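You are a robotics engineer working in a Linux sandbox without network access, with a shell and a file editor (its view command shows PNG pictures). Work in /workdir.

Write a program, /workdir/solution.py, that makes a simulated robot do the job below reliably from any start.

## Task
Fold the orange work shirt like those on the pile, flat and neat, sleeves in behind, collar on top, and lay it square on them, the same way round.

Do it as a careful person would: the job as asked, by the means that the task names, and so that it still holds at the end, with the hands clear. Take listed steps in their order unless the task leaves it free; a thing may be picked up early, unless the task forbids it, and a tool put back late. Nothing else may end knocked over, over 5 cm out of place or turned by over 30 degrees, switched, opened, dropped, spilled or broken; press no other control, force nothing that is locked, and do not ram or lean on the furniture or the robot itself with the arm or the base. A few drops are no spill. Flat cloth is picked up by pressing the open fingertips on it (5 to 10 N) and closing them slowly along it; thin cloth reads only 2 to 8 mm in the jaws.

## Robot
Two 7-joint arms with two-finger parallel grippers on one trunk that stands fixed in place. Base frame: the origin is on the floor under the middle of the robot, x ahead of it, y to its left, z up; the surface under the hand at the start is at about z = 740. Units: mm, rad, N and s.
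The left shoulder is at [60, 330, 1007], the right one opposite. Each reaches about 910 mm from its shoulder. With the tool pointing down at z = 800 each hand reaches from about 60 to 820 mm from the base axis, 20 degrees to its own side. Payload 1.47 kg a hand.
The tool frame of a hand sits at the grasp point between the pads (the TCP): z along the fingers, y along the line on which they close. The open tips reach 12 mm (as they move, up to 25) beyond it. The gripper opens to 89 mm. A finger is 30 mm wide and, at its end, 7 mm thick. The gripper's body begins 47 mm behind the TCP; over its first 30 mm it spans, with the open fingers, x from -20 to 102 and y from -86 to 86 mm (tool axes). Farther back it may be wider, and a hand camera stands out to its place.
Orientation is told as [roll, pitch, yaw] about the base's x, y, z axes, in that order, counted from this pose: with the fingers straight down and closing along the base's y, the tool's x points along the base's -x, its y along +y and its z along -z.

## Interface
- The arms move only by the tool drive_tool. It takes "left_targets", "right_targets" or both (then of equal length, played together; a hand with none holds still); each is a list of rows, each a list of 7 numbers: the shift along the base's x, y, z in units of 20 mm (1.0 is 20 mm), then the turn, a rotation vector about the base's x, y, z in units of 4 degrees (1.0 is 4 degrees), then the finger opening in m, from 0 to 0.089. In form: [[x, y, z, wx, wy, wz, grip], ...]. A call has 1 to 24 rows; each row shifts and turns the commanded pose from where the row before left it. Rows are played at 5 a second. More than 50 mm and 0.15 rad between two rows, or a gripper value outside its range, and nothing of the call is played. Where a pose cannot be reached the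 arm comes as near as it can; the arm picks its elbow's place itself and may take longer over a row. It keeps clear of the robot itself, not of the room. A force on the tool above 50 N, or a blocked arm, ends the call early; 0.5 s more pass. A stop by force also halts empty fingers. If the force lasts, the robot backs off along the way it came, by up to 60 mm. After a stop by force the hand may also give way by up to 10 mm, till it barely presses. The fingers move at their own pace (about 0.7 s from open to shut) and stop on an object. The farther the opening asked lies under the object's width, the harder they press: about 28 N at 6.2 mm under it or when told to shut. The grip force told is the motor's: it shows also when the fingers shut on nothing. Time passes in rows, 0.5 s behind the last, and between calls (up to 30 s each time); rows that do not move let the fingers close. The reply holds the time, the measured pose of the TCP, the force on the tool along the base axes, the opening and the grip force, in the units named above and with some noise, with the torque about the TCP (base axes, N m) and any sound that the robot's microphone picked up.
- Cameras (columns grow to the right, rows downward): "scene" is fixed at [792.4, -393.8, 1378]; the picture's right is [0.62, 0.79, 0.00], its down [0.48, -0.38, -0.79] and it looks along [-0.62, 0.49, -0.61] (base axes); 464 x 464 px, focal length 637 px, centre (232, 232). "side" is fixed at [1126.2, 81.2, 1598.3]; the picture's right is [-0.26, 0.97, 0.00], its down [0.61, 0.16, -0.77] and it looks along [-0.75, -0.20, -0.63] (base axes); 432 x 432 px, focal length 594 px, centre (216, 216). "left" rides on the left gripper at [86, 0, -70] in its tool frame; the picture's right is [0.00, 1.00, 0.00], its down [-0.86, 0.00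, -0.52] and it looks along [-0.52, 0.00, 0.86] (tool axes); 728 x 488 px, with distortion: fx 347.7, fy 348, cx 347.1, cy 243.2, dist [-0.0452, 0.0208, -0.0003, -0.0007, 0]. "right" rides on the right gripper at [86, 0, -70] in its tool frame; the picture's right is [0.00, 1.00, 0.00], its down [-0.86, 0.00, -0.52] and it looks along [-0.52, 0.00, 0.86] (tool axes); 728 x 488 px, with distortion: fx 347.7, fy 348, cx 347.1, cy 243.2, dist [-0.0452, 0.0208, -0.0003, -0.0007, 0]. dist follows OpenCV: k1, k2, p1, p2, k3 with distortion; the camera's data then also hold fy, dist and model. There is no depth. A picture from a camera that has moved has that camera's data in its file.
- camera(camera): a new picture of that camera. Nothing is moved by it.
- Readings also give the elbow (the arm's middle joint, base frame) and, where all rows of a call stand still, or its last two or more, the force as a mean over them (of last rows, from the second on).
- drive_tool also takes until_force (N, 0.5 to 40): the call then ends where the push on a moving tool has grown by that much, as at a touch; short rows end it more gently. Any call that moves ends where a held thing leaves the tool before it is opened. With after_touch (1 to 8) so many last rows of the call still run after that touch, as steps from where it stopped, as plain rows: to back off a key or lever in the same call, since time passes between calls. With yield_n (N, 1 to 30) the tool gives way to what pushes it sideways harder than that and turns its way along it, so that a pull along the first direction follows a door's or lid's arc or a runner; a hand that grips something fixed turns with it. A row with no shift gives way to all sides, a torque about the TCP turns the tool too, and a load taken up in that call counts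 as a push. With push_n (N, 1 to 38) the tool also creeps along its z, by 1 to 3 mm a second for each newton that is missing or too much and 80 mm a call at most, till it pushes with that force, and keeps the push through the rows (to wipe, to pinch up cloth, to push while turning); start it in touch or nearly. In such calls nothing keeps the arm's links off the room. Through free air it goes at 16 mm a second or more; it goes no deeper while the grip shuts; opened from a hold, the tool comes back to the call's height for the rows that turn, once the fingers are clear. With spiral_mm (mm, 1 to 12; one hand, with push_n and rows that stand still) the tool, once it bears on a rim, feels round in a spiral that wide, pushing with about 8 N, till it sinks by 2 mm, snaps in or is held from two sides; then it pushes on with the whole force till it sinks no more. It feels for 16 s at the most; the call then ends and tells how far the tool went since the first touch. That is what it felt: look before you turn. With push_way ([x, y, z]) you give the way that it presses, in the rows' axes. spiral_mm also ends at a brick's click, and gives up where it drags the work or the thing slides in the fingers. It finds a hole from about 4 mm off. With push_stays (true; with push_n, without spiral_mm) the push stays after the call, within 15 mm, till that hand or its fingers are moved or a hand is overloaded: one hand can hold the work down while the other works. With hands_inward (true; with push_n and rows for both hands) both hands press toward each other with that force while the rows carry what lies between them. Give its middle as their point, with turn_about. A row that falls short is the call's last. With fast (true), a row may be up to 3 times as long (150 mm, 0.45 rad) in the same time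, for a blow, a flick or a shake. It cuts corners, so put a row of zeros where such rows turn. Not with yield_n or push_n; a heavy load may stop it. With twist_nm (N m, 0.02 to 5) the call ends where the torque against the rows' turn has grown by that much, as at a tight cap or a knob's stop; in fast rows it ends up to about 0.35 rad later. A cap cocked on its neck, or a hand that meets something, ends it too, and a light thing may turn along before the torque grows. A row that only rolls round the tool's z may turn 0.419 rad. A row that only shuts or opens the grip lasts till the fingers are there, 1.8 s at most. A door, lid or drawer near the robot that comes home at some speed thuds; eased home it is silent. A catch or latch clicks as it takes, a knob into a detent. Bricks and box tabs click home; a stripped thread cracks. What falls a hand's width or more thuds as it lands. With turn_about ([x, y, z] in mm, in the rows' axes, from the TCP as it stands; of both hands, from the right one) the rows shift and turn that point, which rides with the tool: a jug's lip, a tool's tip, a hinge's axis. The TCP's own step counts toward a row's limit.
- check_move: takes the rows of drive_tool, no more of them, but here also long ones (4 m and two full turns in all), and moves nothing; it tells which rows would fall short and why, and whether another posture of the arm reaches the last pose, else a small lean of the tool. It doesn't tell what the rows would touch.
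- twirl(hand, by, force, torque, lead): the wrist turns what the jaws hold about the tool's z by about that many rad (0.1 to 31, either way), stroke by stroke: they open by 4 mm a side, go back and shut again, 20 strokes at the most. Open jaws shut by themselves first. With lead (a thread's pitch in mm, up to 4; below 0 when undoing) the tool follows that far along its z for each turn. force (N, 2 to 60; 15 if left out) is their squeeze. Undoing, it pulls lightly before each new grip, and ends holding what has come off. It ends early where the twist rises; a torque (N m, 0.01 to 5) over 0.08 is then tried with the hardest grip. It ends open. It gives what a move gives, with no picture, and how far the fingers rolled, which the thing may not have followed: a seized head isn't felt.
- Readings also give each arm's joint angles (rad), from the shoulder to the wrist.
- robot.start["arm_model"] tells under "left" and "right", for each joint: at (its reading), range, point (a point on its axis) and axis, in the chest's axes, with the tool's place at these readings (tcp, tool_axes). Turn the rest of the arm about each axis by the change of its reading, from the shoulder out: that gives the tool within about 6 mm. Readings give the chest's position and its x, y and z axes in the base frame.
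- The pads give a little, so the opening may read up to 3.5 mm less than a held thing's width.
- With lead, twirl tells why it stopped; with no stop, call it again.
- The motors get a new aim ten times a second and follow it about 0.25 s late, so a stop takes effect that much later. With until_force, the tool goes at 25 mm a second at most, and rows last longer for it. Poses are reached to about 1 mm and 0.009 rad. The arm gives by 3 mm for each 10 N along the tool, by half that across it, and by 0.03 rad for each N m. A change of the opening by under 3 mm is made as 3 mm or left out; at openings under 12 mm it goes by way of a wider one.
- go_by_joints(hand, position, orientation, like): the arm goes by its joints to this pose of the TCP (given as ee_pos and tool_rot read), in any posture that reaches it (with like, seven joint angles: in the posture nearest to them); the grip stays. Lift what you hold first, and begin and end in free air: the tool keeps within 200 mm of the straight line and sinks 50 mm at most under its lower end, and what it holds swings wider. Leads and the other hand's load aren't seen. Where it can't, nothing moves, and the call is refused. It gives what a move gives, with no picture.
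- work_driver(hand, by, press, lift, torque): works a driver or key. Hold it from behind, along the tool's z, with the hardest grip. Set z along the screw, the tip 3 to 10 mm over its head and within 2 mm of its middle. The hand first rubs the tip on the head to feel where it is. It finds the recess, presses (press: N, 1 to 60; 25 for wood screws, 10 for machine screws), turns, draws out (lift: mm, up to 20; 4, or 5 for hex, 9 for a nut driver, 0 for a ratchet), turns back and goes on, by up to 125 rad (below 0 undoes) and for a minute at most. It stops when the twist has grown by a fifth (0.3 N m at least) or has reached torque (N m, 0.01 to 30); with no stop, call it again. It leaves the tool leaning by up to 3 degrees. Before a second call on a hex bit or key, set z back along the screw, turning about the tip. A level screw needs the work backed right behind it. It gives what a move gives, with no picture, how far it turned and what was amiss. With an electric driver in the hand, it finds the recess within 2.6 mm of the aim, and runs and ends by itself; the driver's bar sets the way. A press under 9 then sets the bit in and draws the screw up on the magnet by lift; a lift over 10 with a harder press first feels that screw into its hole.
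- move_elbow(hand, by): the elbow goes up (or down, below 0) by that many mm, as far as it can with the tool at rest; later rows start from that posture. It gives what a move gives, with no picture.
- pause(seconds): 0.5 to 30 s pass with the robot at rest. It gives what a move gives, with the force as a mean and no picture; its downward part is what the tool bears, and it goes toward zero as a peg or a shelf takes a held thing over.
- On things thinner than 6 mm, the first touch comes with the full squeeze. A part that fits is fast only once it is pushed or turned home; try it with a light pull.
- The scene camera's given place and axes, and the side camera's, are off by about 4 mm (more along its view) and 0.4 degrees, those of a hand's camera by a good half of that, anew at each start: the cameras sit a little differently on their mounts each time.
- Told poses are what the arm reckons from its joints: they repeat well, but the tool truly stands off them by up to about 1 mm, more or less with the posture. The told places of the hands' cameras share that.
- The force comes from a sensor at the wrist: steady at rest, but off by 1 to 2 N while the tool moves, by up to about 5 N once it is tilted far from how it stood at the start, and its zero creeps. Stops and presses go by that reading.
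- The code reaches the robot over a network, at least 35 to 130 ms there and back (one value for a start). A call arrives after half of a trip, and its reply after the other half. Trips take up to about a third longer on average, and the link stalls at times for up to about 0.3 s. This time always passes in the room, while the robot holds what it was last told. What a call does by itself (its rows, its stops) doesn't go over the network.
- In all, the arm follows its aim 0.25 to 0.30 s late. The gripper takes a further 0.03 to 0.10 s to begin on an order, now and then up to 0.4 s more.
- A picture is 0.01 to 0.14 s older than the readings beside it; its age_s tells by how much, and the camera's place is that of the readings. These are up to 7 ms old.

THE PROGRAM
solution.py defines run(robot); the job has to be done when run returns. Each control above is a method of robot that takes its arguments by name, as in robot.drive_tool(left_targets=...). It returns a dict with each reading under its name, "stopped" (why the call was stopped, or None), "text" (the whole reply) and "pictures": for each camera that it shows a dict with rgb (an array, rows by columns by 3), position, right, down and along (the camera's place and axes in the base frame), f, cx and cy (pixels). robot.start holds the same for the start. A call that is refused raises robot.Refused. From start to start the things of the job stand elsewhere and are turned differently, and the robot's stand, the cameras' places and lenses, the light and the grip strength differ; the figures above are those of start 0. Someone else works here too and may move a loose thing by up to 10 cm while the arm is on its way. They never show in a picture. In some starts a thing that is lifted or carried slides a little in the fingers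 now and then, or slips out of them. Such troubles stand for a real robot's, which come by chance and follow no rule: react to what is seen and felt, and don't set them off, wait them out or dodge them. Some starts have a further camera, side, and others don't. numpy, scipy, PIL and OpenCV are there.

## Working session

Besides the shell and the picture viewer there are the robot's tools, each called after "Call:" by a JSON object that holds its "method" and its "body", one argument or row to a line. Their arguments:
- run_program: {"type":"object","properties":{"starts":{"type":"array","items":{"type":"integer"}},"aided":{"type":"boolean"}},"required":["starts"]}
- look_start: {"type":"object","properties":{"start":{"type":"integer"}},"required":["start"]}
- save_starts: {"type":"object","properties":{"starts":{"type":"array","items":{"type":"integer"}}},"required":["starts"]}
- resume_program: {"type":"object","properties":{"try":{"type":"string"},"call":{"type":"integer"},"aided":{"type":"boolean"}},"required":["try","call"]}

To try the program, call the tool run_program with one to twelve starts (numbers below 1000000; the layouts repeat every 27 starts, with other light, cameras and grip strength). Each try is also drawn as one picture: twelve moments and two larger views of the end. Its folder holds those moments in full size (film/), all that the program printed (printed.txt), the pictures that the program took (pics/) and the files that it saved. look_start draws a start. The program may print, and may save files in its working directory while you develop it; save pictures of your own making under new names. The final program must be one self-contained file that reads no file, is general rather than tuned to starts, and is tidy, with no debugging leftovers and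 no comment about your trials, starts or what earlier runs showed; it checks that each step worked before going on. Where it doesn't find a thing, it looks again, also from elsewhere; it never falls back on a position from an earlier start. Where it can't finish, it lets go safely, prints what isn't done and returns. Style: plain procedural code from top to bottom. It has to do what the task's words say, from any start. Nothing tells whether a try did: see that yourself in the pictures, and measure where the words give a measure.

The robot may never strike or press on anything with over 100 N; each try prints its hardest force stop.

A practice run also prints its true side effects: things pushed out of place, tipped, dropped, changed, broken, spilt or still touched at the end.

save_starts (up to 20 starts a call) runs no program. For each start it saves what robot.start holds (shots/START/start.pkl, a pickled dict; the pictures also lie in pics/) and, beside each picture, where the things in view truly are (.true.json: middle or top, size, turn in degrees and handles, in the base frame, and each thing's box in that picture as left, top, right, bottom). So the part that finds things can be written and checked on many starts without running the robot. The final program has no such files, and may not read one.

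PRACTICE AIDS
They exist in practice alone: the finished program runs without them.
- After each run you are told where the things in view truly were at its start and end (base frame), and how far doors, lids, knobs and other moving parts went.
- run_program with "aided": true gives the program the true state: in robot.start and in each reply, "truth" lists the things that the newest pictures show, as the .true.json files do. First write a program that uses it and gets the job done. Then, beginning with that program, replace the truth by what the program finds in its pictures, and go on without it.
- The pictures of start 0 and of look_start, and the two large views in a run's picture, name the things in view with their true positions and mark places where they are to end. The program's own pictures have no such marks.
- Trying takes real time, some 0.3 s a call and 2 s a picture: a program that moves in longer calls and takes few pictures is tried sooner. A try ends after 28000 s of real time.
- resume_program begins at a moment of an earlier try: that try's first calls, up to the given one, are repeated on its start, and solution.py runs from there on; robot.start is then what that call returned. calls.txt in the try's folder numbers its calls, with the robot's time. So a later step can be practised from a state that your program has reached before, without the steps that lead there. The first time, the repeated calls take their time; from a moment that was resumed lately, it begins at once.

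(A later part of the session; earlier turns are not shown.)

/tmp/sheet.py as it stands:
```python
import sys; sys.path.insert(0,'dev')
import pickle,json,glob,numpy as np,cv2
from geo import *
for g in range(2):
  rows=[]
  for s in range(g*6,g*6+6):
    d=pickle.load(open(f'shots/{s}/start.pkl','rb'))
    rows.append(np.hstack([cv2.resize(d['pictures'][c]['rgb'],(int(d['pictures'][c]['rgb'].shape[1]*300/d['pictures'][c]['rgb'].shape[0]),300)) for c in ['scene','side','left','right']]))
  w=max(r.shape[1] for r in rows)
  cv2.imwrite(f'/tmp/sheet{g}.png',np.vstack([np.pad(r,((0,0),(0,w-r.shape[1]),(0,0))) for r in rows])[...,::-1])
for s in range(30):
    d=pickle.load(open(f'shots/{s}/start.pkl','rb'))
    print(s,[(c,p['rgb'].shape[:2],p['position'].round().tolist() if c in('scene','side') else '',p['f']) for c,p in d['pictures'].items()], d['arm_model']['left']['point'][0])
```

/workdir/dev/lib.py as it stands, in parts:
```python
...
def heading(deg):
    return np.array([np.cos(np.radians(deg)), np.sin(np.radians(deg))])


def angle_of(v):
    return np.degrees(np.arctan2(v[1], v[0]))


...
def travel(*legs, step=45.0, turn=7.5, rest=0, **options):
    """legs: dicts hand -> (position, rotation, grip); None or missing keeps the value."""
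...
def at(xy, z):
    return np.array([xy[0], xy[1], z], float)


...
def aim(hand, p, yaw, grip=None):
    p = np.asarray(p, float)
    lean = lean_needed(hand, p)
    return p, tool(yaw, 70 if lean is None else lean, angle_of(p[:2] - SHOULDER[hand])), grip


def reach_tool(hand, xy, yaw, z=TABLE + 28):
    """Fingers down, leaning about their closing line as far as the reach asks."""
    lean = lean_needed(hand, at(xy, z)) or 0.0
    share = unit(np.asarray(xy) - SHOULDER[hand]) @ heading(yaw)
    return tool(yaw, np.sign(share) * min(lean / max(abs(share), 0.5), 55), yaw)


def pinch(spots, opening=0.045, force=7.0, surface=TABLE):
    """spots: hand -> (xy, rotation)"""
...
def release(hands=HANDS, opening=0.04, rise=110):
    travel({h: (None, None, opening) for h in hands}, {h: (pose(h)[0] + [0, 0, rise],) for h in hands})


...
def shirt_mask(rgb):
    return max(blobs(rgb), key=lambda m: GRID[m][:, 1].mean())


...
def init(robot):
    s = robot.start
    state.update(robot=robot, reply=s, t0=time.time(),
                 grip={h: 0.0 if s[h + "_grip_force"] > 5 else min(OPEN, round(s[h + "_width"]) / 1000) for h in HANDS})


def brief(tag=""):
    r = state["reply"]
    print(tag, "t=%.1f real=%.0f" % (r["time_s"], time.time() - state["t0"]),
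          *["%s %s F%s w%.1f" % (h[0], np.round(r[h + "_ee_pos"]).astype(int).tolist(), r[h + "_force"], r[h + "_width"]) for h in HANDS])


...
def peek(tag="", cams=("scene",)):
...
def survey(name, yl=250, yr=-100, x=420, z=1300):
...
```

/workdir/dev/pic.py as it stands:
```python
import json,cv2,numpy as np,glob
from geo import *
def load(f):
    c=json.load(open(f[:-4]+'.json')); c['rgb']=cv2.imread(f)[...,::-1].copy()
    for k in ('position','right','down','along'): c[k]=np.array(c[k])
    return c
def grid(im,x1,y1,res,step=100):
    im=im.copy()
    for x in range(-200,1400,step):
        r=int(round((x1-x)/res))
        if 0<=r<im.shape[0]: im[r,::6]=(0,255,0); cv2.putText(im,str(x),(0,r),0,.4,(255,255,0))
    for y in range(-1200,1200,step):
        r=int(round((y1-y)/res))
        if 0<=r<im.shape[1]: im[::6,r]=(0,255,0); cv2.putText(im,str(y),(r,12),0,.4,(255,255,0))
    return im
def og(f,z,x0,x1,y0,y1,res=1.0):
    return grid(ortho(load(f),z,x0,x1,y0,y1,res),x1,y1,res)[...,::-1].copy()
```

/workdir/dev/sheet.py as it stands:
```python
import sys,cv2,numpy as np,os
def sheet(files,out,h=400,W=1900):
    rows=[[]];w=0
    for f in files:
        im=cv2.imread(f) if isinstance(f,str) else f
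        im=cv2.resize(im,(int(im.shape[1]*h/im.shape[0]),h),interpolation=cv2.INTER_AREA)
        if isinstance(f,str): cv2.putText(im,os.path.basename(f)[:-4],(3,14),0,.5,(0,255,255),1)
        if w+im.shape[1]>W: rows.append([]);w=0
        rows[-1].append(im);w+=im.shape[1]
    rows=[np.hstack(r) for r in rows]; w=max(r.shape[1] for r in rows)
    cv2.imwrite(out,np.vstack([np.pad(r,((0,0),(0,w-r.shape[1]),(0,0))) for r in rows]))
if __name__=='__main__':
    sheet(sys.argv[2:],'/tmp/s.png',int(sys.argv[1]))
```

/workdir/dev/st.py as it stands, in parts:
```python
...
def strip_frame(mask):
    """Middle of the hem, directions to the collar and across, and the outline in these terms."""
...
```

```bash
cd /workdir; ls; ls dev runs; cat dev/lib.py
```

```text
dev
pics
runs
shots
solution.py
start0
dev:
e1.py
e10.py
e2.py
e3.py
e4.py
e5.py
e6.py
e7.py
e8.py
e9.py
geo.py
kin.py
lib.py
lib0.py
pic.py
sheet.py
show.py
st.py

runs:
003_start1
004_start17
005_start1
005_start17
005_start23
005_start8
006_start17
006_start7
007_start1
008_start7
009_start0
009_start7
010_start0
010_start8
011_start0
011_start16
012_start0
import time
import cv2
import numpy as np
from scipy import ndimage
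from scipy.spatial.transform import Rotation as Rot

HANDS = ("left", "right")
TABLE = 740.0
OPEN = 0.089
RES = 2.0
X_MAX, Y_MAX = 1100.0, 900.0
SHAPE = (550, 1000)
SHOULDER = {"left": np.array([60.0, 330.0]), "right": np.array([60.0, -330.0])}

state = {}


def unit(v):
    v = np.asarray(v, float)
    return v / np.linalg.norm(v)


def heading(deg):
    return np.array([np.cos(np.radians(deg)), np.sin(np.radians(deg))])


def angle_of(v):
    return np.degrees(np.arctan2(v[1], v[0]))


def perp(v):
    return np.array([-v[1], v[0]])


def tool(yaw=0.0, tilt=0.0, toward=0.0):
    lean = Rot.from_rotvec(np.radians(tilt) * np.append(-perp(heading(toward)), 0.0))
    return lean * Rot.from_euler("z", 180 + yaw, degrees=True)


def pose(hand):
    r = state["reply"]
    return np.array(r[hand + "_ee_pos"], float), Rot.from_euler("xyz", r[hand + "_tool_rot"])


def play(paths, **options):
    """paths: hand -> list of (position, rotation, grip), all of one length."""
    count = len(next(iter(paths.values())))
    first = 0
    while first < count:
        last = min(first + 24, count)
        targets = {}
        for hand, path in paths.items():
            p, r = pose(hand)
            rows = []
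            for q, s, grip in path[first:last]:
                shift, turn = q - p, (s * r.inv()).as_rotvec()
                shift *= min(1, 49 / max(np.linalg.norm(shift), 1))
                turn *= min(1, 0.147 / max(np.linalg.norm(turn), 0.01))
                rows.append([float(v) for v in (*shift / 20, *np.degrees(turn) / 4, grip)])
                p, r = p + shift, Rot.from_rotvec(turn) * r
                state["grip"][hand] = grip
            targets[hand + "_targets"] = rows
        state["reply"] = state["robot"].drive_tool(**targets, **options)
        if state["reply"]["stopped"]:
            print("STOP", state["reply"]["stopped"][:150])
            return False
        off = [sum(np.linalg.norm(pose(h)[0] - path[k][0]) for h, path in paths.items()) for k in range(first, last)]
        if off[-1] > 14 and not options:
            print("SHORT", round(off[-1]), first + np.argmin(off), last, state["reply"]["text"].split("\n")[-1][:300], state["reply"]["text"][:60])
            last = first + int(np.argmin(off)) + 1
        first = last
    return True


def travel(*legs, step=45.0, turn=7.5, rest=0, **options):
    """legs: dicts hand -> (position, rotation, grip); None or missing keeps the value."""
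    hands = [h for h in HANDS if any(h in leg for leg in legs)]
    now = {h: (*pose(h), state["grip"][h]) for h in hands}
    paths = {h: [] for h in hands}
    for leg in legs:
        goal = {}
        for h in hands:
            given = (*leg.get(h, ()), None, None, None)
            goal[h] = [now[h][k] if given[k] is None else given[k] for k in range(3)]
            goal[h][0] = np.asarray(goal[h][0], float)
        count = max(max(np.linalg.norm(goal[h][0] - now[h][0]) / leg.get("step", step),
                        np.degrees((goal[h][1] * now[h][1].inv()).magnitude()) / turn) for h in hands)
        count = max(int(np.ceil(count)), leg.get("rows", 1))
        for h in hands:
            (p, r, _), (q, s, grip) = now[h], goal[h]
            w = (s * r.inv()).as_rotvec()
            paths[h] += [(p + (q - p) * k / count, Rot.from_rotvec(w * k / count) * r, grip)
                         for k in range(1, count + 1)]
        now = goal
    for h in hands:
        paths[h] += [paths[h][-1]] * rest
    return play(paths, **options)


def at(xy, z):
    return np.array([xy[0], xy[1], z], float)


def project(cam, points):
    d = points - np.asarray(cam["position"])
    depth = d @ np.asarray(cam["along"])
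    a = d @ np.asarray(cam["right"]) / np.maximum(depth, 1.0)
    b = d @ np.asarray(cam["down"]) / np.maximum(depth, 1.0)
    r2 = a * a + b * b
    k1, k2, p1, p2, k3 = cam.get("dist", np.zeros(5))
    g = 1 + r2 * (k1 + r2 * (k2 + r2 * k3))
    u = cam["f"] * (a * g + 2 * p1 * a * b + p2 * (r2 + 2 * a * a)) + cam["cx"]
    v = cam.get("fy", cam["f"]) * (b * g + p1 * (r2 + 2 * b * b) + 2 * p2 * a * b) + cam["cy"]
    bad = (depth < 1) | (r2 > 2.2)
    return np.where(bad, -9, u).astype(np.float32), np.where(bad, -9, v).astype(np.float32)


def to_xy(rows, cols):
    return np.stack([X_MAX - RES * np.asarray(rows), Y_MAX - RES * np.asarray(cols)], -1)


def to_cell(xy):
    xy = np.asarray(xy)
    return (np.clip(np.round((X_MAX - xy[..., 0]) / RES).astype(int), 0, SHAPE[0] - 1),
            np.clip(np.round((Y_MAX - xy[..., 1]) / RES).astype(int), 0, SHAPE[1] - 1))


GRID = to_xy(*np.indices(SHAPE)).astype(np.float32)


def clear_of_fingers(cam):
    mask = np.ones(cam["rgb"].shape[:2], np.uint8)
    for polygon in ([(178, 296), (216, 296), (236, 366), (200, 488), (10, 488), (60, 428), (104, 412)],
                    [(524, 296), (488, 296), (468, 366), (506, 488), (700, 488), (646, 428), (600, 412)]):
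        cv2.fillPoly(mask, [np.array(polygon)], 0)
    return mask


def orange(rgb):
    r, g, b = np.moveaxis(rgb.astype(np.float32), -1, 0)
    return (r - b > 0.48 * r) & (r - g > 0.22 * r) & (r > 45)


def top_view(cams, z):
    rgb = np.zeros((*SHAPE, 3), np.uint8)
    best = np.full(SHAPE, np.inf, np.float32)
    points = np.dstack([GRID, np.full(SHAPE, z, np.float32)])
    for cam in cams:
        u, v = project(cam, points)
        seen = cv2.remap(clear_of_fingers(cam), u, v, cv2.INTER_NEAREST) > 0
        slant = np.linalg.norm(GRID - cam["position"][:2], axis=-1) / (cam["position"][2] - z)
        take = seen & (slant < best)
        rgb[take] = cv2.remap(cam["rgb"], u, v, cv2.INTER_LINEAR, borderMode=cv2.BORDER_REPLICATE)[take]
        best[take] = slant[take]
    return rgb, np.isfinite(best)


def blobs(rgb):
    mask = ndimage.binary_opening(ndimage.binary_fill_holes(orange(rgb)), iterations=1)
    labels, count = ndimage.label(mask)
    found = [labels == k for k in range(1, count + 1)]
    return [m for m in found if m.sum() * RES ** 2 > 20000]


def outline(mask):
    contour = max(cv2.findContours(mask.astype(np.uint8), cv2.RETR_EXTERNAL, cv2.CHAIN_APPROX_NONE)[0], key=len)
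    return to_xy(contour[:, 0, 1], contour[:, 0, 0])


def picture(name):
    r = state["robot"].camera(camera=name)
    state["truth"] = r.get("truth")
    return r["pictures"][name]


def find_shoulders(mask):
    edge = outline(mask)
    hull = cv2.convexHull(edge.astype(np.float32))[:, 0].astype(float)
    middle = edge.mean(0)
    best = None
    for a, b in zip(hull, np.roll(hull, -1, 0)):
        length = np.linalg.norm(b - a)
        out = perp(unit(b - a))
        out *= np.sign(out @ (a - middle))
        if out[0] > 0.5 and (best is None or length > best[0]):
            best = (length, out)
    out = best[1]
    points = {}
    for hand, side in (("left", 1), ("right", -1)):
        way = unit(out + side * 0.75 * perp(out))
        reach = edge @ way
        points[hand] = edge[reach > reach.max() - 3].mean(0) - 24 * way
    return points, out


def lean_needed(hand, p):
    """The least lean of the fingers away from the shoulder that lets the wrist reach, or None."""
    r = np.linalg.norm(p[:2] - SHOULDER[hand])
    t = np.radians(np.arange(0, 86))
    wrist = np.hypot(r - 249 * np.sin(t) - 76 * np.cos(t), p[2] - 1007 + 249 * np.cos(t) - 76 * np.sin(t))
    return float(np.argmax(wrist < 631)) if wrist.min() < 631 else None


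def aim(hand, p, yaw, grip=None):
    p = np.asarray(p, float)
    lean = lean_needed(hand, p)
    return p, tool(yaw, 70 if lean is None else lean, angle_of(p[:2] - SHOULDER[hand])), grip


def reach_tool(hand, xy, yaw, z=TABLE + 28):
    """Fingers down, leaning about their closing line as far as the reach asks."""
    lean = lean_needed(hand, at(xy, z)) or 0.0
    share = unit(np.asarray(xy) - SHOULDER[hand]) @ heading(yaw)
    return tool(yaw, np.sign(share) * min(lean / max(abs(share), 0.5), 55), yaw)


def pinch(spots, opening=0.045, force=7.0, surface=TABLE):
    """spots: hand -> (xy, rotation)"""
    travel({h: (at(xy, surface + 100), r, opening) for h, (xy, r) in spots.items()},
           {h: (at(xy, surface + 35),) for h, (xy, r) in spots.items()} | {"step": 35})
    closing = [opening] * 4 + list(np.arange(opening - 0.007, 0.011, -0.007)) + [0.0] * 3
    paths = {}
    for h in spots:
        p, r = pose(h)
        paths[h] = [(p + r.apply([0.3 * (-1) ** k, 0, 0]), r, g) for k, g in enumerate(closing)]
    t = state["reply"]["time_s"]
    play(paths, push_n=force, push_way=[0, 0, -1])
    brief("pinch %.1f" % (state["reply"]["time_s"] - t))


def tension():
    way = unit(pose("left")[0] - pose("right")[0])
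    return (np.array(state["reply"]["right_force"]) - state["reply"]["left_force"]) @ way / 2


def stretch(force, limit):
    """Moves the hands apart till the cloth between them pulls with that force; gives their distance."""
    while True:
        gap = pose("left")[0] - pose("right")[0]
        span = np.linalg.norm(gap)
        print("   span %.0f tension %.1f" % (span, tension()))
        if tension() > 0.8 * force or span > limit - 4:
            return span
        more = min(np.clip((force - tension()) / 0.15, 8, 26), limit - span) * unit(gap) / 2
        travel({"left": (pose("left")[0] + more,), "right": (pose("right")[0] - more,)}, rest=1)


def release(hands=HANDS, opening=0.04, rise=110):
    travel({h: (None, None, opening) for h in hands}, {h: (pose(h)[0] + [0, 0, rise],) for h in hands})


def pair(centre, z, ang, span, tilt=0.0, yaw=None):
    """Both hands side by side, facing the heading ang."""
    return {h: (at(np.array(centre) + side * span / 2 * perp(heading(ang)), z), tool(ang if yaw is None else yaw, tilt, ang))
            for h, side in (("left", 1), ("right", -1))}


def extreme(edge, way, band=3.0):
    reach = edge @ unit(way)
    return edge[reach > reach.max() - band].mean(0)


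def shirt_mask(rgb):
    return max(blobs(rgb), key=lambda m: GRID[m][:, 1].mean())


def pile_mask(rgb):
    return min(blobs(rgb), key=lambda m: GRID[m][:, 1].mean())


# ---- development aids
def init(robot):
    s = robot.start
    state.update(robot=robot, reply=s, t0=time.time(),
                 grip={h: 0.0 if s[h + "_grip_force"] > 5 else min(OPEN, round(s[h + "_width"]) / 1000) for h in HANDS})


def brief(tag=""):
    r = state["reply"]
    print(tag, "t=%.1f real=%.0f" % (r["time_s"], time.time() - state["t0"]),
          *["%s %s F%s w%.1f" % (h[0], np.round(r[h + "_ee_pos"]).astype(int).tolist(), r[h + "_force"], r[h + "_width"]) for h in HANDS])


def tell(tag=""):
    for t in state.get("truth") or []:
        if t["name"] == "orange work shirt":
            print("  truth", tag, "own", np.array(t["own_corners"]).astype(int).tolist(), "neck", t.get("neck"), "top", t["top_z"], "open", t.get("lies_open"))


def peek(tag="", cams=("scene",)):
    for c in cams:
        try:
            picture(c)
        except state["robot"].Refused:
            pass
    brief(tag)
    tell()


def home():
    for hand, side in (("left", 1), ("right", -1)):
        state["reply"] = state["robot"].go_by_joints(
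            hand=hand, position=[450, side * 250, 1300], orientation=tool(0, 31).as_euler("xyz").tolist(),
            like=[0.29, -0.49, 0, 1.73, -0.15, 1.38, 0.28])


def survey(name, yl=250, yr=-100, x=420, z=1300):
    travel({"left": ([x, yl, z], tool(0, 31), OPEN), "right": ([x, yr, z], tool(0, 31), OPEN)})
    cams = [picture(h) for h in HANDS]
    rgb, seen = top_view(cams, TABLE + 5)
    cv2.imwrite("top_%s.png" % name, rgb[..., ::-1])
    brief(name)
    tell()
    return rgb
```

```bash
cd /workdir; cat dev/st.py; echo ------; cat dev/e10.py; echo ------; cat dev/e8.py; echo -----; cat dev/e9.py
```

```text
def spread(rgb):
    pts, out = find_shoulders(shirt_mask(rgb))
    yaw = angle_of(out)
    pinch({h: (pts[h], reach_tool(h, pts[h], yaw)) for h in HANDS})
    c = (pts["left"] + pts["right"]) / 2
    span = np.linalg.norm(pts["left"] - pts["right"]) + 40
    travel(pair(c + [-100, 20], 980, yaw / 2, span - 20, 10), pair([300, 110], 1400, 0, span, 15))
    travel(pair([400, 110], 1335, 0, span, 20), pair([620, 110], 1130, 0, span, 20), pair([510, 170], 1000, 12, span, 10),
           pair([660, 250], 780, 25, span, 22))
    brief("laid")
    grips = {h: pose(h)[0][:2] for h in HANDS}
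    release()
    return grips


def fold_line_ends(mask, grips):
    edge = outline(mask)
    across = unit(grips["left"] - grips["right"])
    up = -perp(across)
    middle = (grips["left"] + grips["right"]) / 2
    v = (edge - middle) @ across
    top = edge[((edge - middle) @ up > -40) & (v < -30) & (v > -260)]
    collar = extreme(top, up + 0.15 * across)
    side = top[(top - collar) @ across < 0]
    shoulder = side[np.abs(np.linalg.norm(side - collar, axis=1) - 70) < 4].mean(0) - 20 * up
    right, left = extreme(edge, heading(-135)), extreme(edge, heading(155))
    along = unit(left - right)
    hem = right + 97 * along
    hem = edge[np.argmin(np.linalg.norm(edge - hem, axis=1))] - 20 * perp(along)
    print("collar", collar.round(), "P1", shoulder.round(), "hem", right.round(), left.round(), "P2", hem.round())
    return shoulder, angle_of(up), hem, angle_of(along) - 90


def fold_sides(rgb, grips, pile_left, near=320.0, width=280.0):
    p1, yaw1, p2, yaw2 = fold_line_ends(shirt_mask(rgb), grips)
    pinch({"left": (p1, reach_tool("left", p1, yaw1 - 10)), "right": (p2, reach_tool("right", p2, yaw2))})
    y = max(pile_left + 45, -330) + 20 + 320
    def both(x, z, span, tilt=0):
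        return pair([x, y], z, 0, span, tilt, 90)
    ang = angle_of(p1 - p2) - 90
    travel(pair([540, 100], 960, ang * 0.7, 520, 0, ang * 0.7 + 90), both(near + 290, 1270, 620, 25), rest=1)
    span = stretch(4.0, 675)
    travel(both(near + 210, 1215, span, 15), both(near + 120, 1135, span, 5), both(near + 70, 1112, span) | {"step": 26},
           both(near + 10, 1059, span) | {"step": 28}, rest=1)
    peek("reverse", ("left", "right", "scene"))
    travel(both(near + 75, 960, span) | {"step": 35}, both(near + width - 40, 800, span) | {"step": 35},
           both(near + width - 12, 780, span - 15) | {"step": 20})
    brief("laid2")
    release(opening=0.03)


def strip_frame(mask):
    """Middle of the hem, directions to the collar and across, and the outline in these terms."""
    edge = outline(mask)
    lo, hi = edge[:, 1].min(), edge[:, 1].max()
    ys = np.arange(lo + 40, hi - 90, 10.0)
    xs = [(edge[np.abs(edge[:, 1] - y) < 5, 0].min() + edge[np.abs(edge[:, 1] - y) < 5, 0].max()) / 2 for y in ys]
    slope, offset = np.polyfit(ys, xs, 1)
    along = unit([slope, 1.0])
    origin = np.array([slope * lo + offset, lo])
    frame = np.array([along, -perp(along)])
    return origin, frame, (edge - origin) @ frame.T


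def pile_pose(cam):
    rgb, _ = top_view([cam], 791)
    cv2.imwrite("top_pile.png", rgb[..., ::-1])
    edge = outline(min(blobs(rgb), key=lambda m: np.linalg.norm(GRID[m].mean(0) - cam["position"][:2])))
    _, _, turn = cv2.minAreaRect(edge.astype(np.float32))
    turn = (turn + 45) % 90 - 45
    frame = np.array([heading(turn), heading(turn + 90)])
    local = edge @ frame.T
    print("pile", ((local.max(0) + local.min(0)) / 2 @ frame).round(), round(turn, 1), np.ptp(local, axis=0).round())
    return (local.max(0) + local.min(0)) / 2 @ frame, turn


def fold_across(rgb, centre, turn, length=360.0):
    origin, frame, edge = strip_frame(shirt_mask(rgb))
    s = edge[:, 0].max() - length
    cut = edge[np.abs(edge[:, 0] - s) < 20, 1]
    print("S4", origin.round(), "widths", [np.ptp(edge[np.abs(edge[:, 0] - k) < 8, 1]).round() for k in range(30, 640, 100)], "len", np.ptp(edge[:, 0]).round())
    spots = {"left": origin + np.array([s, cut.min() + 20]) @ frame, "right": origin + np.array([s, cut.max() - 20]) @ frame}
    yaw = angle_of(frame[1])
    pinch({h: (p, reach_tool(h, p, yaw)) for h, p in spots.items()})
    span = np.linalg.norm(spots["left"] - spots["right"]) + 10
    middle = (spots["left"] + spots["right"]) / 2
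    f, l = heading(turn), heading(turn + 90)
    diagonal = heading(turn - 43)
    for slide in np.arange(0, 400, 5.0):
        c = centre - slide * diagonal
        if lean_needed("left", at(c + 215 * f + span / 2 * l, 1185)) is not None:
            break
    print("slide", slide)
    def both(xy, z, ang):
        return {h: aim(h, at(xy + side * span / 2 * heading(ang + 90), z), ang - 90) for h, side in (("left", 1), ("right", -1))}
    travel(both(middle, 1000, yaw + 90), both(middle, 1190, yaw + 80))
    peek("hang4", ("scene", "side"))
    travel(both((middle + c + 215 * f) / 2, 1215, (yaw + 80 + turn) / 2), both(c + 200 * f, 1200, turn), rest=2)
    peek("hang5", ("scene", "side"))
    travel(both(c + 215 * f, 1185, turn), both(c + 165 * f, 1160, turn) | {"step": 28}, both(c + 30 * f, 1030, turn) | {"step": 35},
           both(c - 140 * f, 870, turn) | {"step": 35}, both(c - 168 * f, 842, turn) | {"step": 20})
    brief("laid4")
    release(opening=0.035)
    return c


def slide_on(c, centre, turn):
    f, l = heading(turn), heading(turn + 90)
    start, end = c + 110 * f - 108 * l, centre + 110 * f - 108 * l
    yaw = turn - 43
    r = reach_tool("right", end, yaw, 835)
    pinch({"right": (start, r)}, surface=806)
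    z = pose("right")[0][2]
    travel({"right": (at(start, z + 10),)}, {"right": (at(end, z + 10),), "step": 20}, {"right": (at(end, z + 2),)})
    brief("slid")
    release(("right",), opening=0.045)


def look_pile(name, centre, c):
    p = (centre + c) / 2
    travel({"left": ([400, 100, 1200], tool(0, 31), OPEN), "right": aim("right", [p[0] - 50, p[1], 1200], 0, OPEN)[:1] + (tool(0, 31), OPEN)})
    rgb, _ = top_view([picture("right")], 805)
    cv2.imwrite("top_%s.png" % name, rgb[..., ::-1])
    brief(name)
    tell()
------
def s_lay(y, span, near=385.0):
    def both(x, z, tilt=0, step=45, less=0):
        return pair([x, y], z, 0, span - less, tilt, 90) | {"step": step}
    travel(both(835, 1255, 62), both(740, 1125, 42), both(570, 970, 15), both(450, 970), both(near - 45, 1040, step=35), both(near + 10, 1065, step=25))
    peek("reverse", ("left", "scene"))
    travel(both(near + 80, 985, step=30), both(near + 245, 805, step=35), both(near + 290, 780, step=22, less=15))
    brief("laid2")
    release(opening=0.03)


def widths(rgb):
    origin, frame, edge = strip_frame(shirt_mask(rgb))
    print("strip", origin.round(), "widths", [int(np.ptp(edge[np.abs(edge[:, 0] - k) < 8, 1])) for k in range(30, int(edge[:, 0].max()) - 40, 60)], "len", np.ptp(edge[:, 0]).round())


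def run(robot):
    init(robot)
    l, r = pose("left")[0], pose("right")[0]
    s_lay((l[1] + r[1]) / 2, l[1] - r[1])
    rgb = survey("2", 250, -100, 420, 1200)
    widths(rgb)
------
def run(robot):
    init(robot)
    home()
    rgb = survey("0", 250, -250, 450)
    pile = GRID[pile_mask(rgb)]
    pile_left = pile[:, 1].max()
    travel({"right": (at(pile.mean(0) + [-55, 20], 1230),)})
    centre, turn = pile_pose(picture("right"))
    grips = spread(rgb)
    rgb = survey("1", 300, -50)
    fold_sides(rgb, grips, pile_left)
    rgb = survey("2", 250, -100, 400, 1230)
    c = fold_across(rgb, centre, turn)
    look_pile("3", centre, c)
    slide_on(c, centre, turn)
    look_pile("4", centre, centre)
-----
def piletruth():
    print("   ", [(t["centre"][:2], t["yaw"] + 90, t["tilt"]) for t in state["truth"] if t["name"].startswith("folded")])


def see(centre):
    travel({"right": (at(pose("right")[0], 1000),)}, {"right": (at(centre + [-55, 0], 1230), tool(0, 31), OPEN)})
    out = pile_pose(picture("right"))
    piletruth()
    return out


def push(centre, turn, way, half, dist, yaw, tilt):
    d = heading(turn + way)
    r = tool(yaw, tilt, turn + way)
    p = centre - (half + 55) * d
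    travel({"right": (at(p, 950), r, 0.08)}, {"right": (at(p, 768),)})
    brief("down")
    for k in range(1, 5):
        travel({"right": (at(p + (35 + dist) * k / 4 * d, 768),), "step": 12}, until_force=20)
        brief("push")
    travel({"right": (at(p + (dist + 10) * d, 775),)})


def run(robot):
    init(robot)
    home()
    rgb = survey("0", 250, -250, 450)
    centre, turn = see(GRID[pile_mask(rgb)].mean(0))
    push(centre, turn, 90, 143, 80, turn - 90, 10)
    peek("", ("scene", "side"))
    centre, turn = see(centre + [0, 80])
    push(centre, turn, 180, 186, 60, turn, 0)
    centre, turn = see(centre + [-60, 0])
    push(centre, turn, 0, 186, 60, turn, 0)
    centre, turn = see(centre + [60, 0])
```

Call:
{"method": "resume_program", "body": {
  "try": "011_start16",
  "call": 20,
  "aided": true
}}

```text
start 16: the program ran to its end; ended at 68 s after 9 calls; force stops 0; side effects: none; picture: runs/013_start16/film.png
truly, at the start (base frame, mm): orange work shirt middle [446.0, 63.0, 759.0], its own corners (two of the hem, then the upper outer ends) [[347.0, 292.0, 742.0], [382.0, -153.0, 745.0], [549.0, -108.0, 741.0], [448.0, 263.0, 741.0]], the middle of its top edge [555.0, 51.0, 742.0], 37% lying open; folded orange work shirt middle [484.0, -460.0, 789.0], turned -94.0 degrees; folded orange work shirt middle [497.0, -458.0, 769.0], turned -93.0 degrees; folded orange work shirt middle [490.0, -467.0, 749.0], turned -96.0 degrees
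truly, at the end (base frame, mm): orange work shirt middle [545.0, 107.0, 746.0], its own corners (two of the hem, then the upper outer ends) [[492.0, -244.0, 742.0], [616.0, -250.0, 741.0], [507.0, 282.0, 745.0], [567.0, 251.0, 741.0]], the middle of its top edge [546.0, 415.0, 742.0], 56% lying open
reverse t=58.0 real=65 l [395, 400, 1065] F[-0.2, -3.4, -0.6] w3.1 r [395, -253, 1064] F[0.1, 3.0, -0.7] w2.9
  truth  own [[452, -245, 742], [413, -255, 962], [401, 286, 851], [539, 252, 741]] neck [385.0, 416.0, 909.0] top 1055.0 open 0.22
laid2 t=61.7 real=100 l [675, 393, 780] F[-1.0, -0.9, -0.5] w3.1 r [675, -245, 780] F[-0.1, 0.8, -0.3] w2.9
2 t=68.3 real=127 l [420, 251, 1200] F[0.0, -0.6, -0.3] w88.8 r [420, -100, 1200] F[0.4, 0.3, -0.4] w88.8
  truth  own [[492, -244, 742], [616, -250, 741], [507, 282, 745], [567, 251, 741]] neck [546.0, 415.0, 742.0] top 765.0 open 0.56
strip [ 548. -258.] widths [284, 286, 288, 290, 292, 298, 296, 288, 288, 286, 280] len 690.0
```

```bash
cd /workdir; cat dev/show.py; ls runs/013_start16 runs/013_start16/pics; python3 dev/show.py 700 box=300,800,-400,550 runs/013_start16/top_2.png; cat runs/013_start16/calls.txt
```

```text
import sys,glob,cv2,numpy as np
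sys.path.insert(0,'/workdir/dev')
from sheet import sheet
from pic import grid
def top(f,x0=150,x1=950,y0=-450,y1=650,s=2):
    im=cv2.imread(f)[int((1100-x1)/2):int((1100-x0)/2),int((900-y1)/2):int((900-y0)/2)]
    im=cv2.resize(im,None,fx=s,fy=s,interpolation=cv2.INTER_CUBIC)
    im=grid(im[...,::-1],x1,y1,2/s)[...,::-1].copy()
    cv2.putText(im,f.split('runs/')[-1],(40,35),0,.6,(255,0,0),2)
    return im
if __name__=='__main__':
    h=int(sys.argv[1]); ims=[]; box=dict()
    for f in sys.argv[2:]:
        if f.startswith('box='): box=dict(zip(('x0','x1','y0','y1'),map(int,f[4:].split(',')))); continue
        ims.append(top(f,**box) if '/top_' in f else f)
    sheet(ims,'/tmp/s.png',h)
runs/013_start16:
calls.txt
film
film.png
pics
printed.txt
solution.py
top_2.png

runs/013_start16/pics:
032_left.json
032_left.png
033_scene.json
033_scene.png
038_left.json
038_left.png
039_right.json
039_right.png
1 3.8 s go_by_joints
2 7.6 s go_by_joints
3 8.4 s drive_tool
4 8.5 s camera
5 8.6 s camera
6 10.3 s drive_tool
7 10.4 s camera
8 15.1 s drive_tool
9 18.9 s drive_tool
10 23.1 s drive_tool
11 28.3 s drive_tool
12 30.9 s drive_tool
13 34.7 s drive_tool
14 34.8 s camera
15 34.8 s camera
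16 39.6 s drive_tool
17 44.8 s drive_tool
18 49.6 s drive_tool
19 50.6 s drive_tool
20 51.6 s drive_tool
21 57.0 s drive_tool
22 58.0 s drive_tool
23 58.1 s camera
24 58.2 s camera
25 61.7 s drive_tool
26 64.3 s drive_tool
27 68.3 s drive_tool
28 68.3 s camera
29 68.4 s camera
```

View /tmp/s.png

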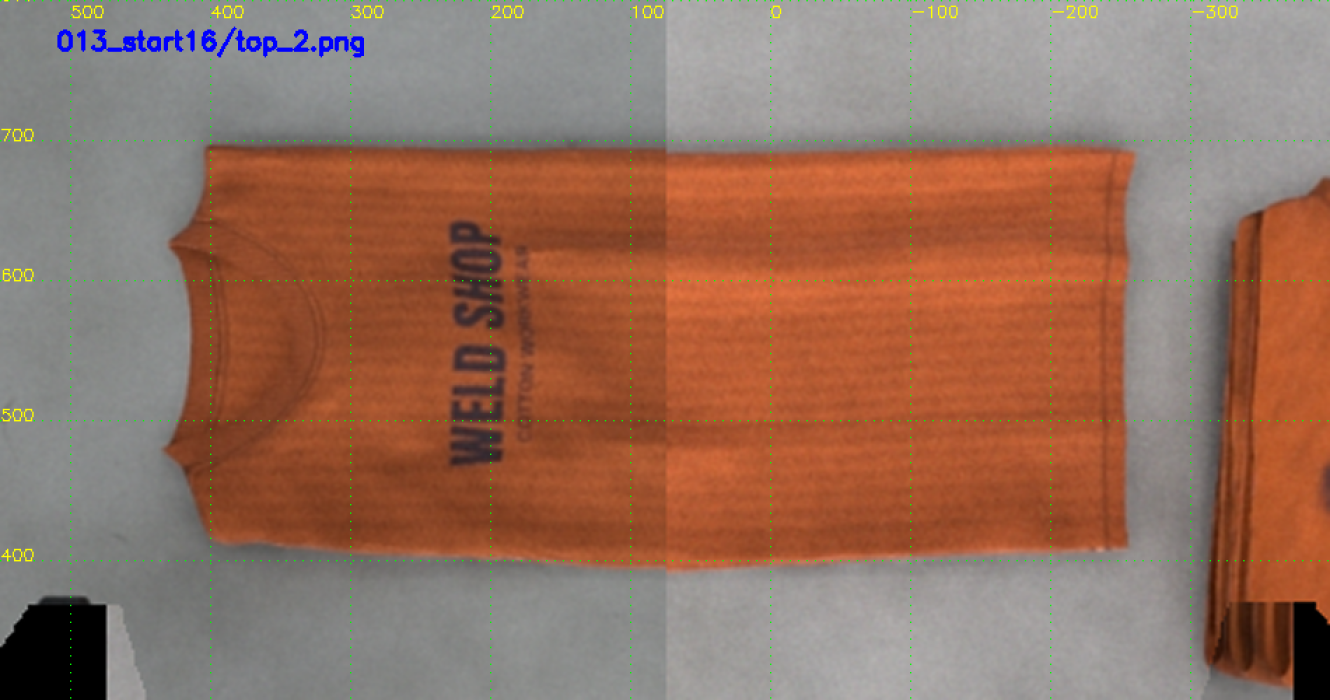

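View /workdir/runs/013_start16/film.png

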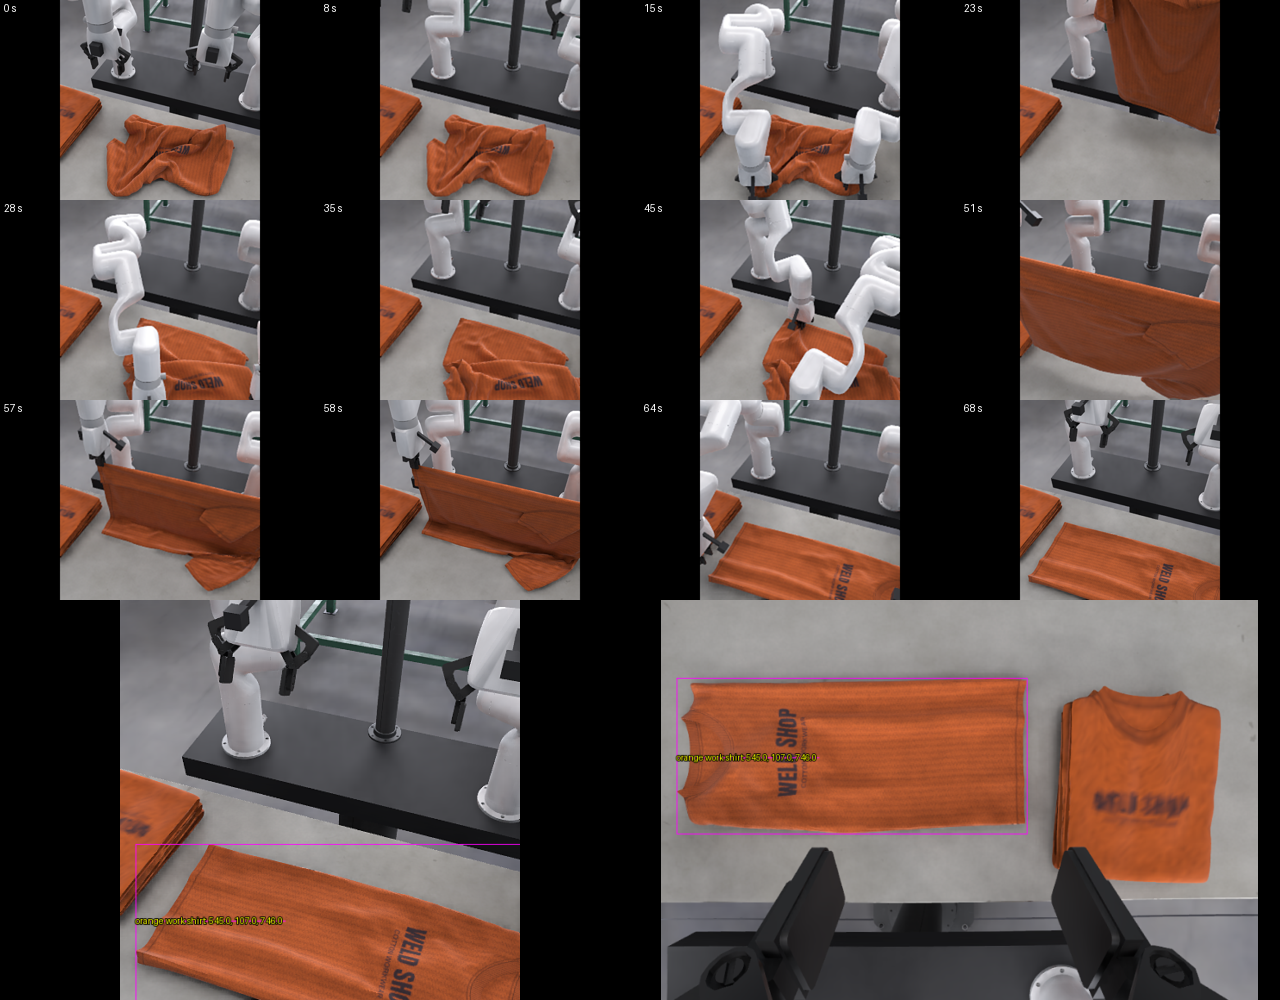

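```bash
cd /workdir; cat > dev/e11.py <<'EOF'
def cross(rgb, c, turn, inset, dz, length=360.0):
    origin, frame, edge = strip_frame(shirt_mask(rgb))
    s = edge[:, 0].max() - length
    cut = edge[np.abs(edge[:, 0] - s) < 20, 1]
    spots = {"left": origin + np.array([s, cut.min() + inset]) @ frame, "right": origin + np.array([s, cut.max() - inset]) @ frame}
    yaw = angle_of(frame[1])
    pinch({h: (p, reach_tool(h, p, yaw)) for h, p in spots.items()})
    span = np.linalg.norm(spots["left"] - spots["right"]) + 4
    middle = (spots["left"] + spots["right"]) / 2
    f, l = heading(turn), heading(turn + 90)
    def both(xy, z, ang):
        return {h: aim(h, at(xy + side * span / 2 * heading(ang + 90), z), ang - 90) for h, side in (("left", 1), ("right", -1))}
    travel(both(middle, 1000, yaw + 90), both(middle, 1190, yaw + 80))
    peek("hang4", ("scene", "side"))
    travel(both((middle + c + 215 * f) / 2, 1215, (yaw + 80 + turn) / 2), both(c + 200 * f, 1200 + dz, turn), rest=2)
    peek("hang5", ("scene", "side"))
    travel(both(c + 215 * f, 1185 + dz, turn), both(c + 165 * f, 1160 + dz, turn) | {"step": 28}, both(c + 30 * f, 1030 + dz, turn) | {"step": 35},
           both(c - 140 * f, 870 + dz, turn) | {"step": 35}, both(c - 168 * f, 842 + dz, turn) | {"step": 20})
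    brief("laid4")
    release(opening=0.035)


def run(robot):
    init(robot)
    rgb = survey("2", 250, -100, 420, 1200)
    cross(rgb, np.array([500.0, -60.0]), 0, 58, -57)
    rgb = survey("3", 250, -60, 440, 1200)
EOF
cat dev/lib.py dev/st.py dev/e11.py > solution.py
```

```text
(no output)
```

Call:
{"method": "resume_program", "body": {
  "try": "013_start16",
  "call": 27,
  "aided": true
}}

```text
start 16: the program ran to its end; ended at 95 s after 16 calls; force stops 0; side effects: none; picture: runs/014_start16/film.png
truly, at the start (base frame, mm): orange work shirt middle [446.0, 63.0, 759.0], its own corners (two of the hem, then the upper outer ends) [[347.0, 292.0, 742.0], [382.0, -153.0, 745.0], [549.0, -108.0, 741.0], [448.0, 263.0, 741.0]], the middle of its top edge [555.0, 51.0, 742.0], 37% lying open; folded orange work shirt middle [484.0, -460.0, 789.0], turned -94.0 degrees; folded orange work shirt middle [497.0, -458.0, 769.0], turned -93.0 degrees; folded orange work shirt middle [490.0, -467.0, 749.0], turned -96.0 degrees
truly, at the end (base frame, mm): orange work shirt middle [474.0, -48.0, 754.0], its own corners (two of the hem, then the upper outer ends) [[577.0, 59.0, 742.0], [616.0, -165.0, 744.0], [562.0, -69.0, 745.0], [540.0, 98.0, 741.0]], the middle of its top edge [654.0, -66.0, 743.0], 34% lying open
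2 t=69.8 real=6 l [420, 250, 1200] F[-0.3, -0.5, 0.2] w88.8 r [420, -99, 1200] F[0.5, -0.1, -0.2] w88.8
  truth  own [[492, -244, 742], [616, -250, 741], [507, 282, 745], [567, 251, 741]] neck [546.0, 415.0, 742.0] top 765.0 open 0.56
pinch 4.2 t=78.4 real=68 l [453, 71, 769] F[-0.3, 1.4, 8.2] w3.6 r [636, 74, 770] F[0.0, 0.6, 6.5] w6.0
SHORT 19 10 11 chest axes: [[1.0, 0.0, -0.0001], [0.0, 1.0, -0.0001], [0.0001, 0.0001, 1.0]] time_s: 81.2
left_ee_pos: [444.1, 85.5, 1181.6]
left_tool_ro
hang4 t=81.2 real=111 l [444, 86, 1182] F[-10.7, -2.9, -7.2] w3.6 r [633, 51, 1184] F[11.7, 3.0, 4.7] w5.2
  truth  own [[407, 35, 831], [671, 40, 846], [578, 67, 914], [410, 92, 878]] neck [570.0, 68.0, 835.0] top 1182.0 open 0.09
hang5 t=85.5 real=173 l [705, 37, 1147] F[-0.4, -0.1, -0.8] w3.6 r [699, -149, 1141] F[0.5, 0.1, -1.0] w4.3
  truth  own [[650, 56, 792], [703, -135, 795], [733, -56, 875], [708, 78, 838]] neck [735.0, -51.0, 790.0] top 1140.0 open 0.09
laid4 t=89.9 real=223 l [332, 32, 785] F[-0.2, 0.0, 0.1] w3.6 r [332, -153, 786] F[0.4, 0.2, 1.5] w4.3
3 t=94.7 real=247 l [440, 250, 1200] F[-0.2, 0.0, 0.2] w88.8 r [440, -60, 1200] F[0.0, 0.0, 0.0] w88.8
  truth  own [[577, 59, 742], [616, -165, 744], [562, -69, 745], [540, 98, 741]] neck [654.0, -66.0, 743.0] top 792.0 open 0.34
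```

```bash
cd /workdir; ls runs/014_start16/pics; python3 dev/show.py 500 box=250,800,-350,250 runs/014_start16/top_3.png runs/014_start16/pics/*scene.png runs/014_start16/pics/*side.png
```

```text
042_left.json
042_left.png
043_right.json
043_right.png
048_scene.json
048_scene.png
049_side.json
049_side.png
051_scene.json
051_scene.png
052_side.json
052_side.png
057_left.json
057_left.png
058_right.json
058_right.png
```

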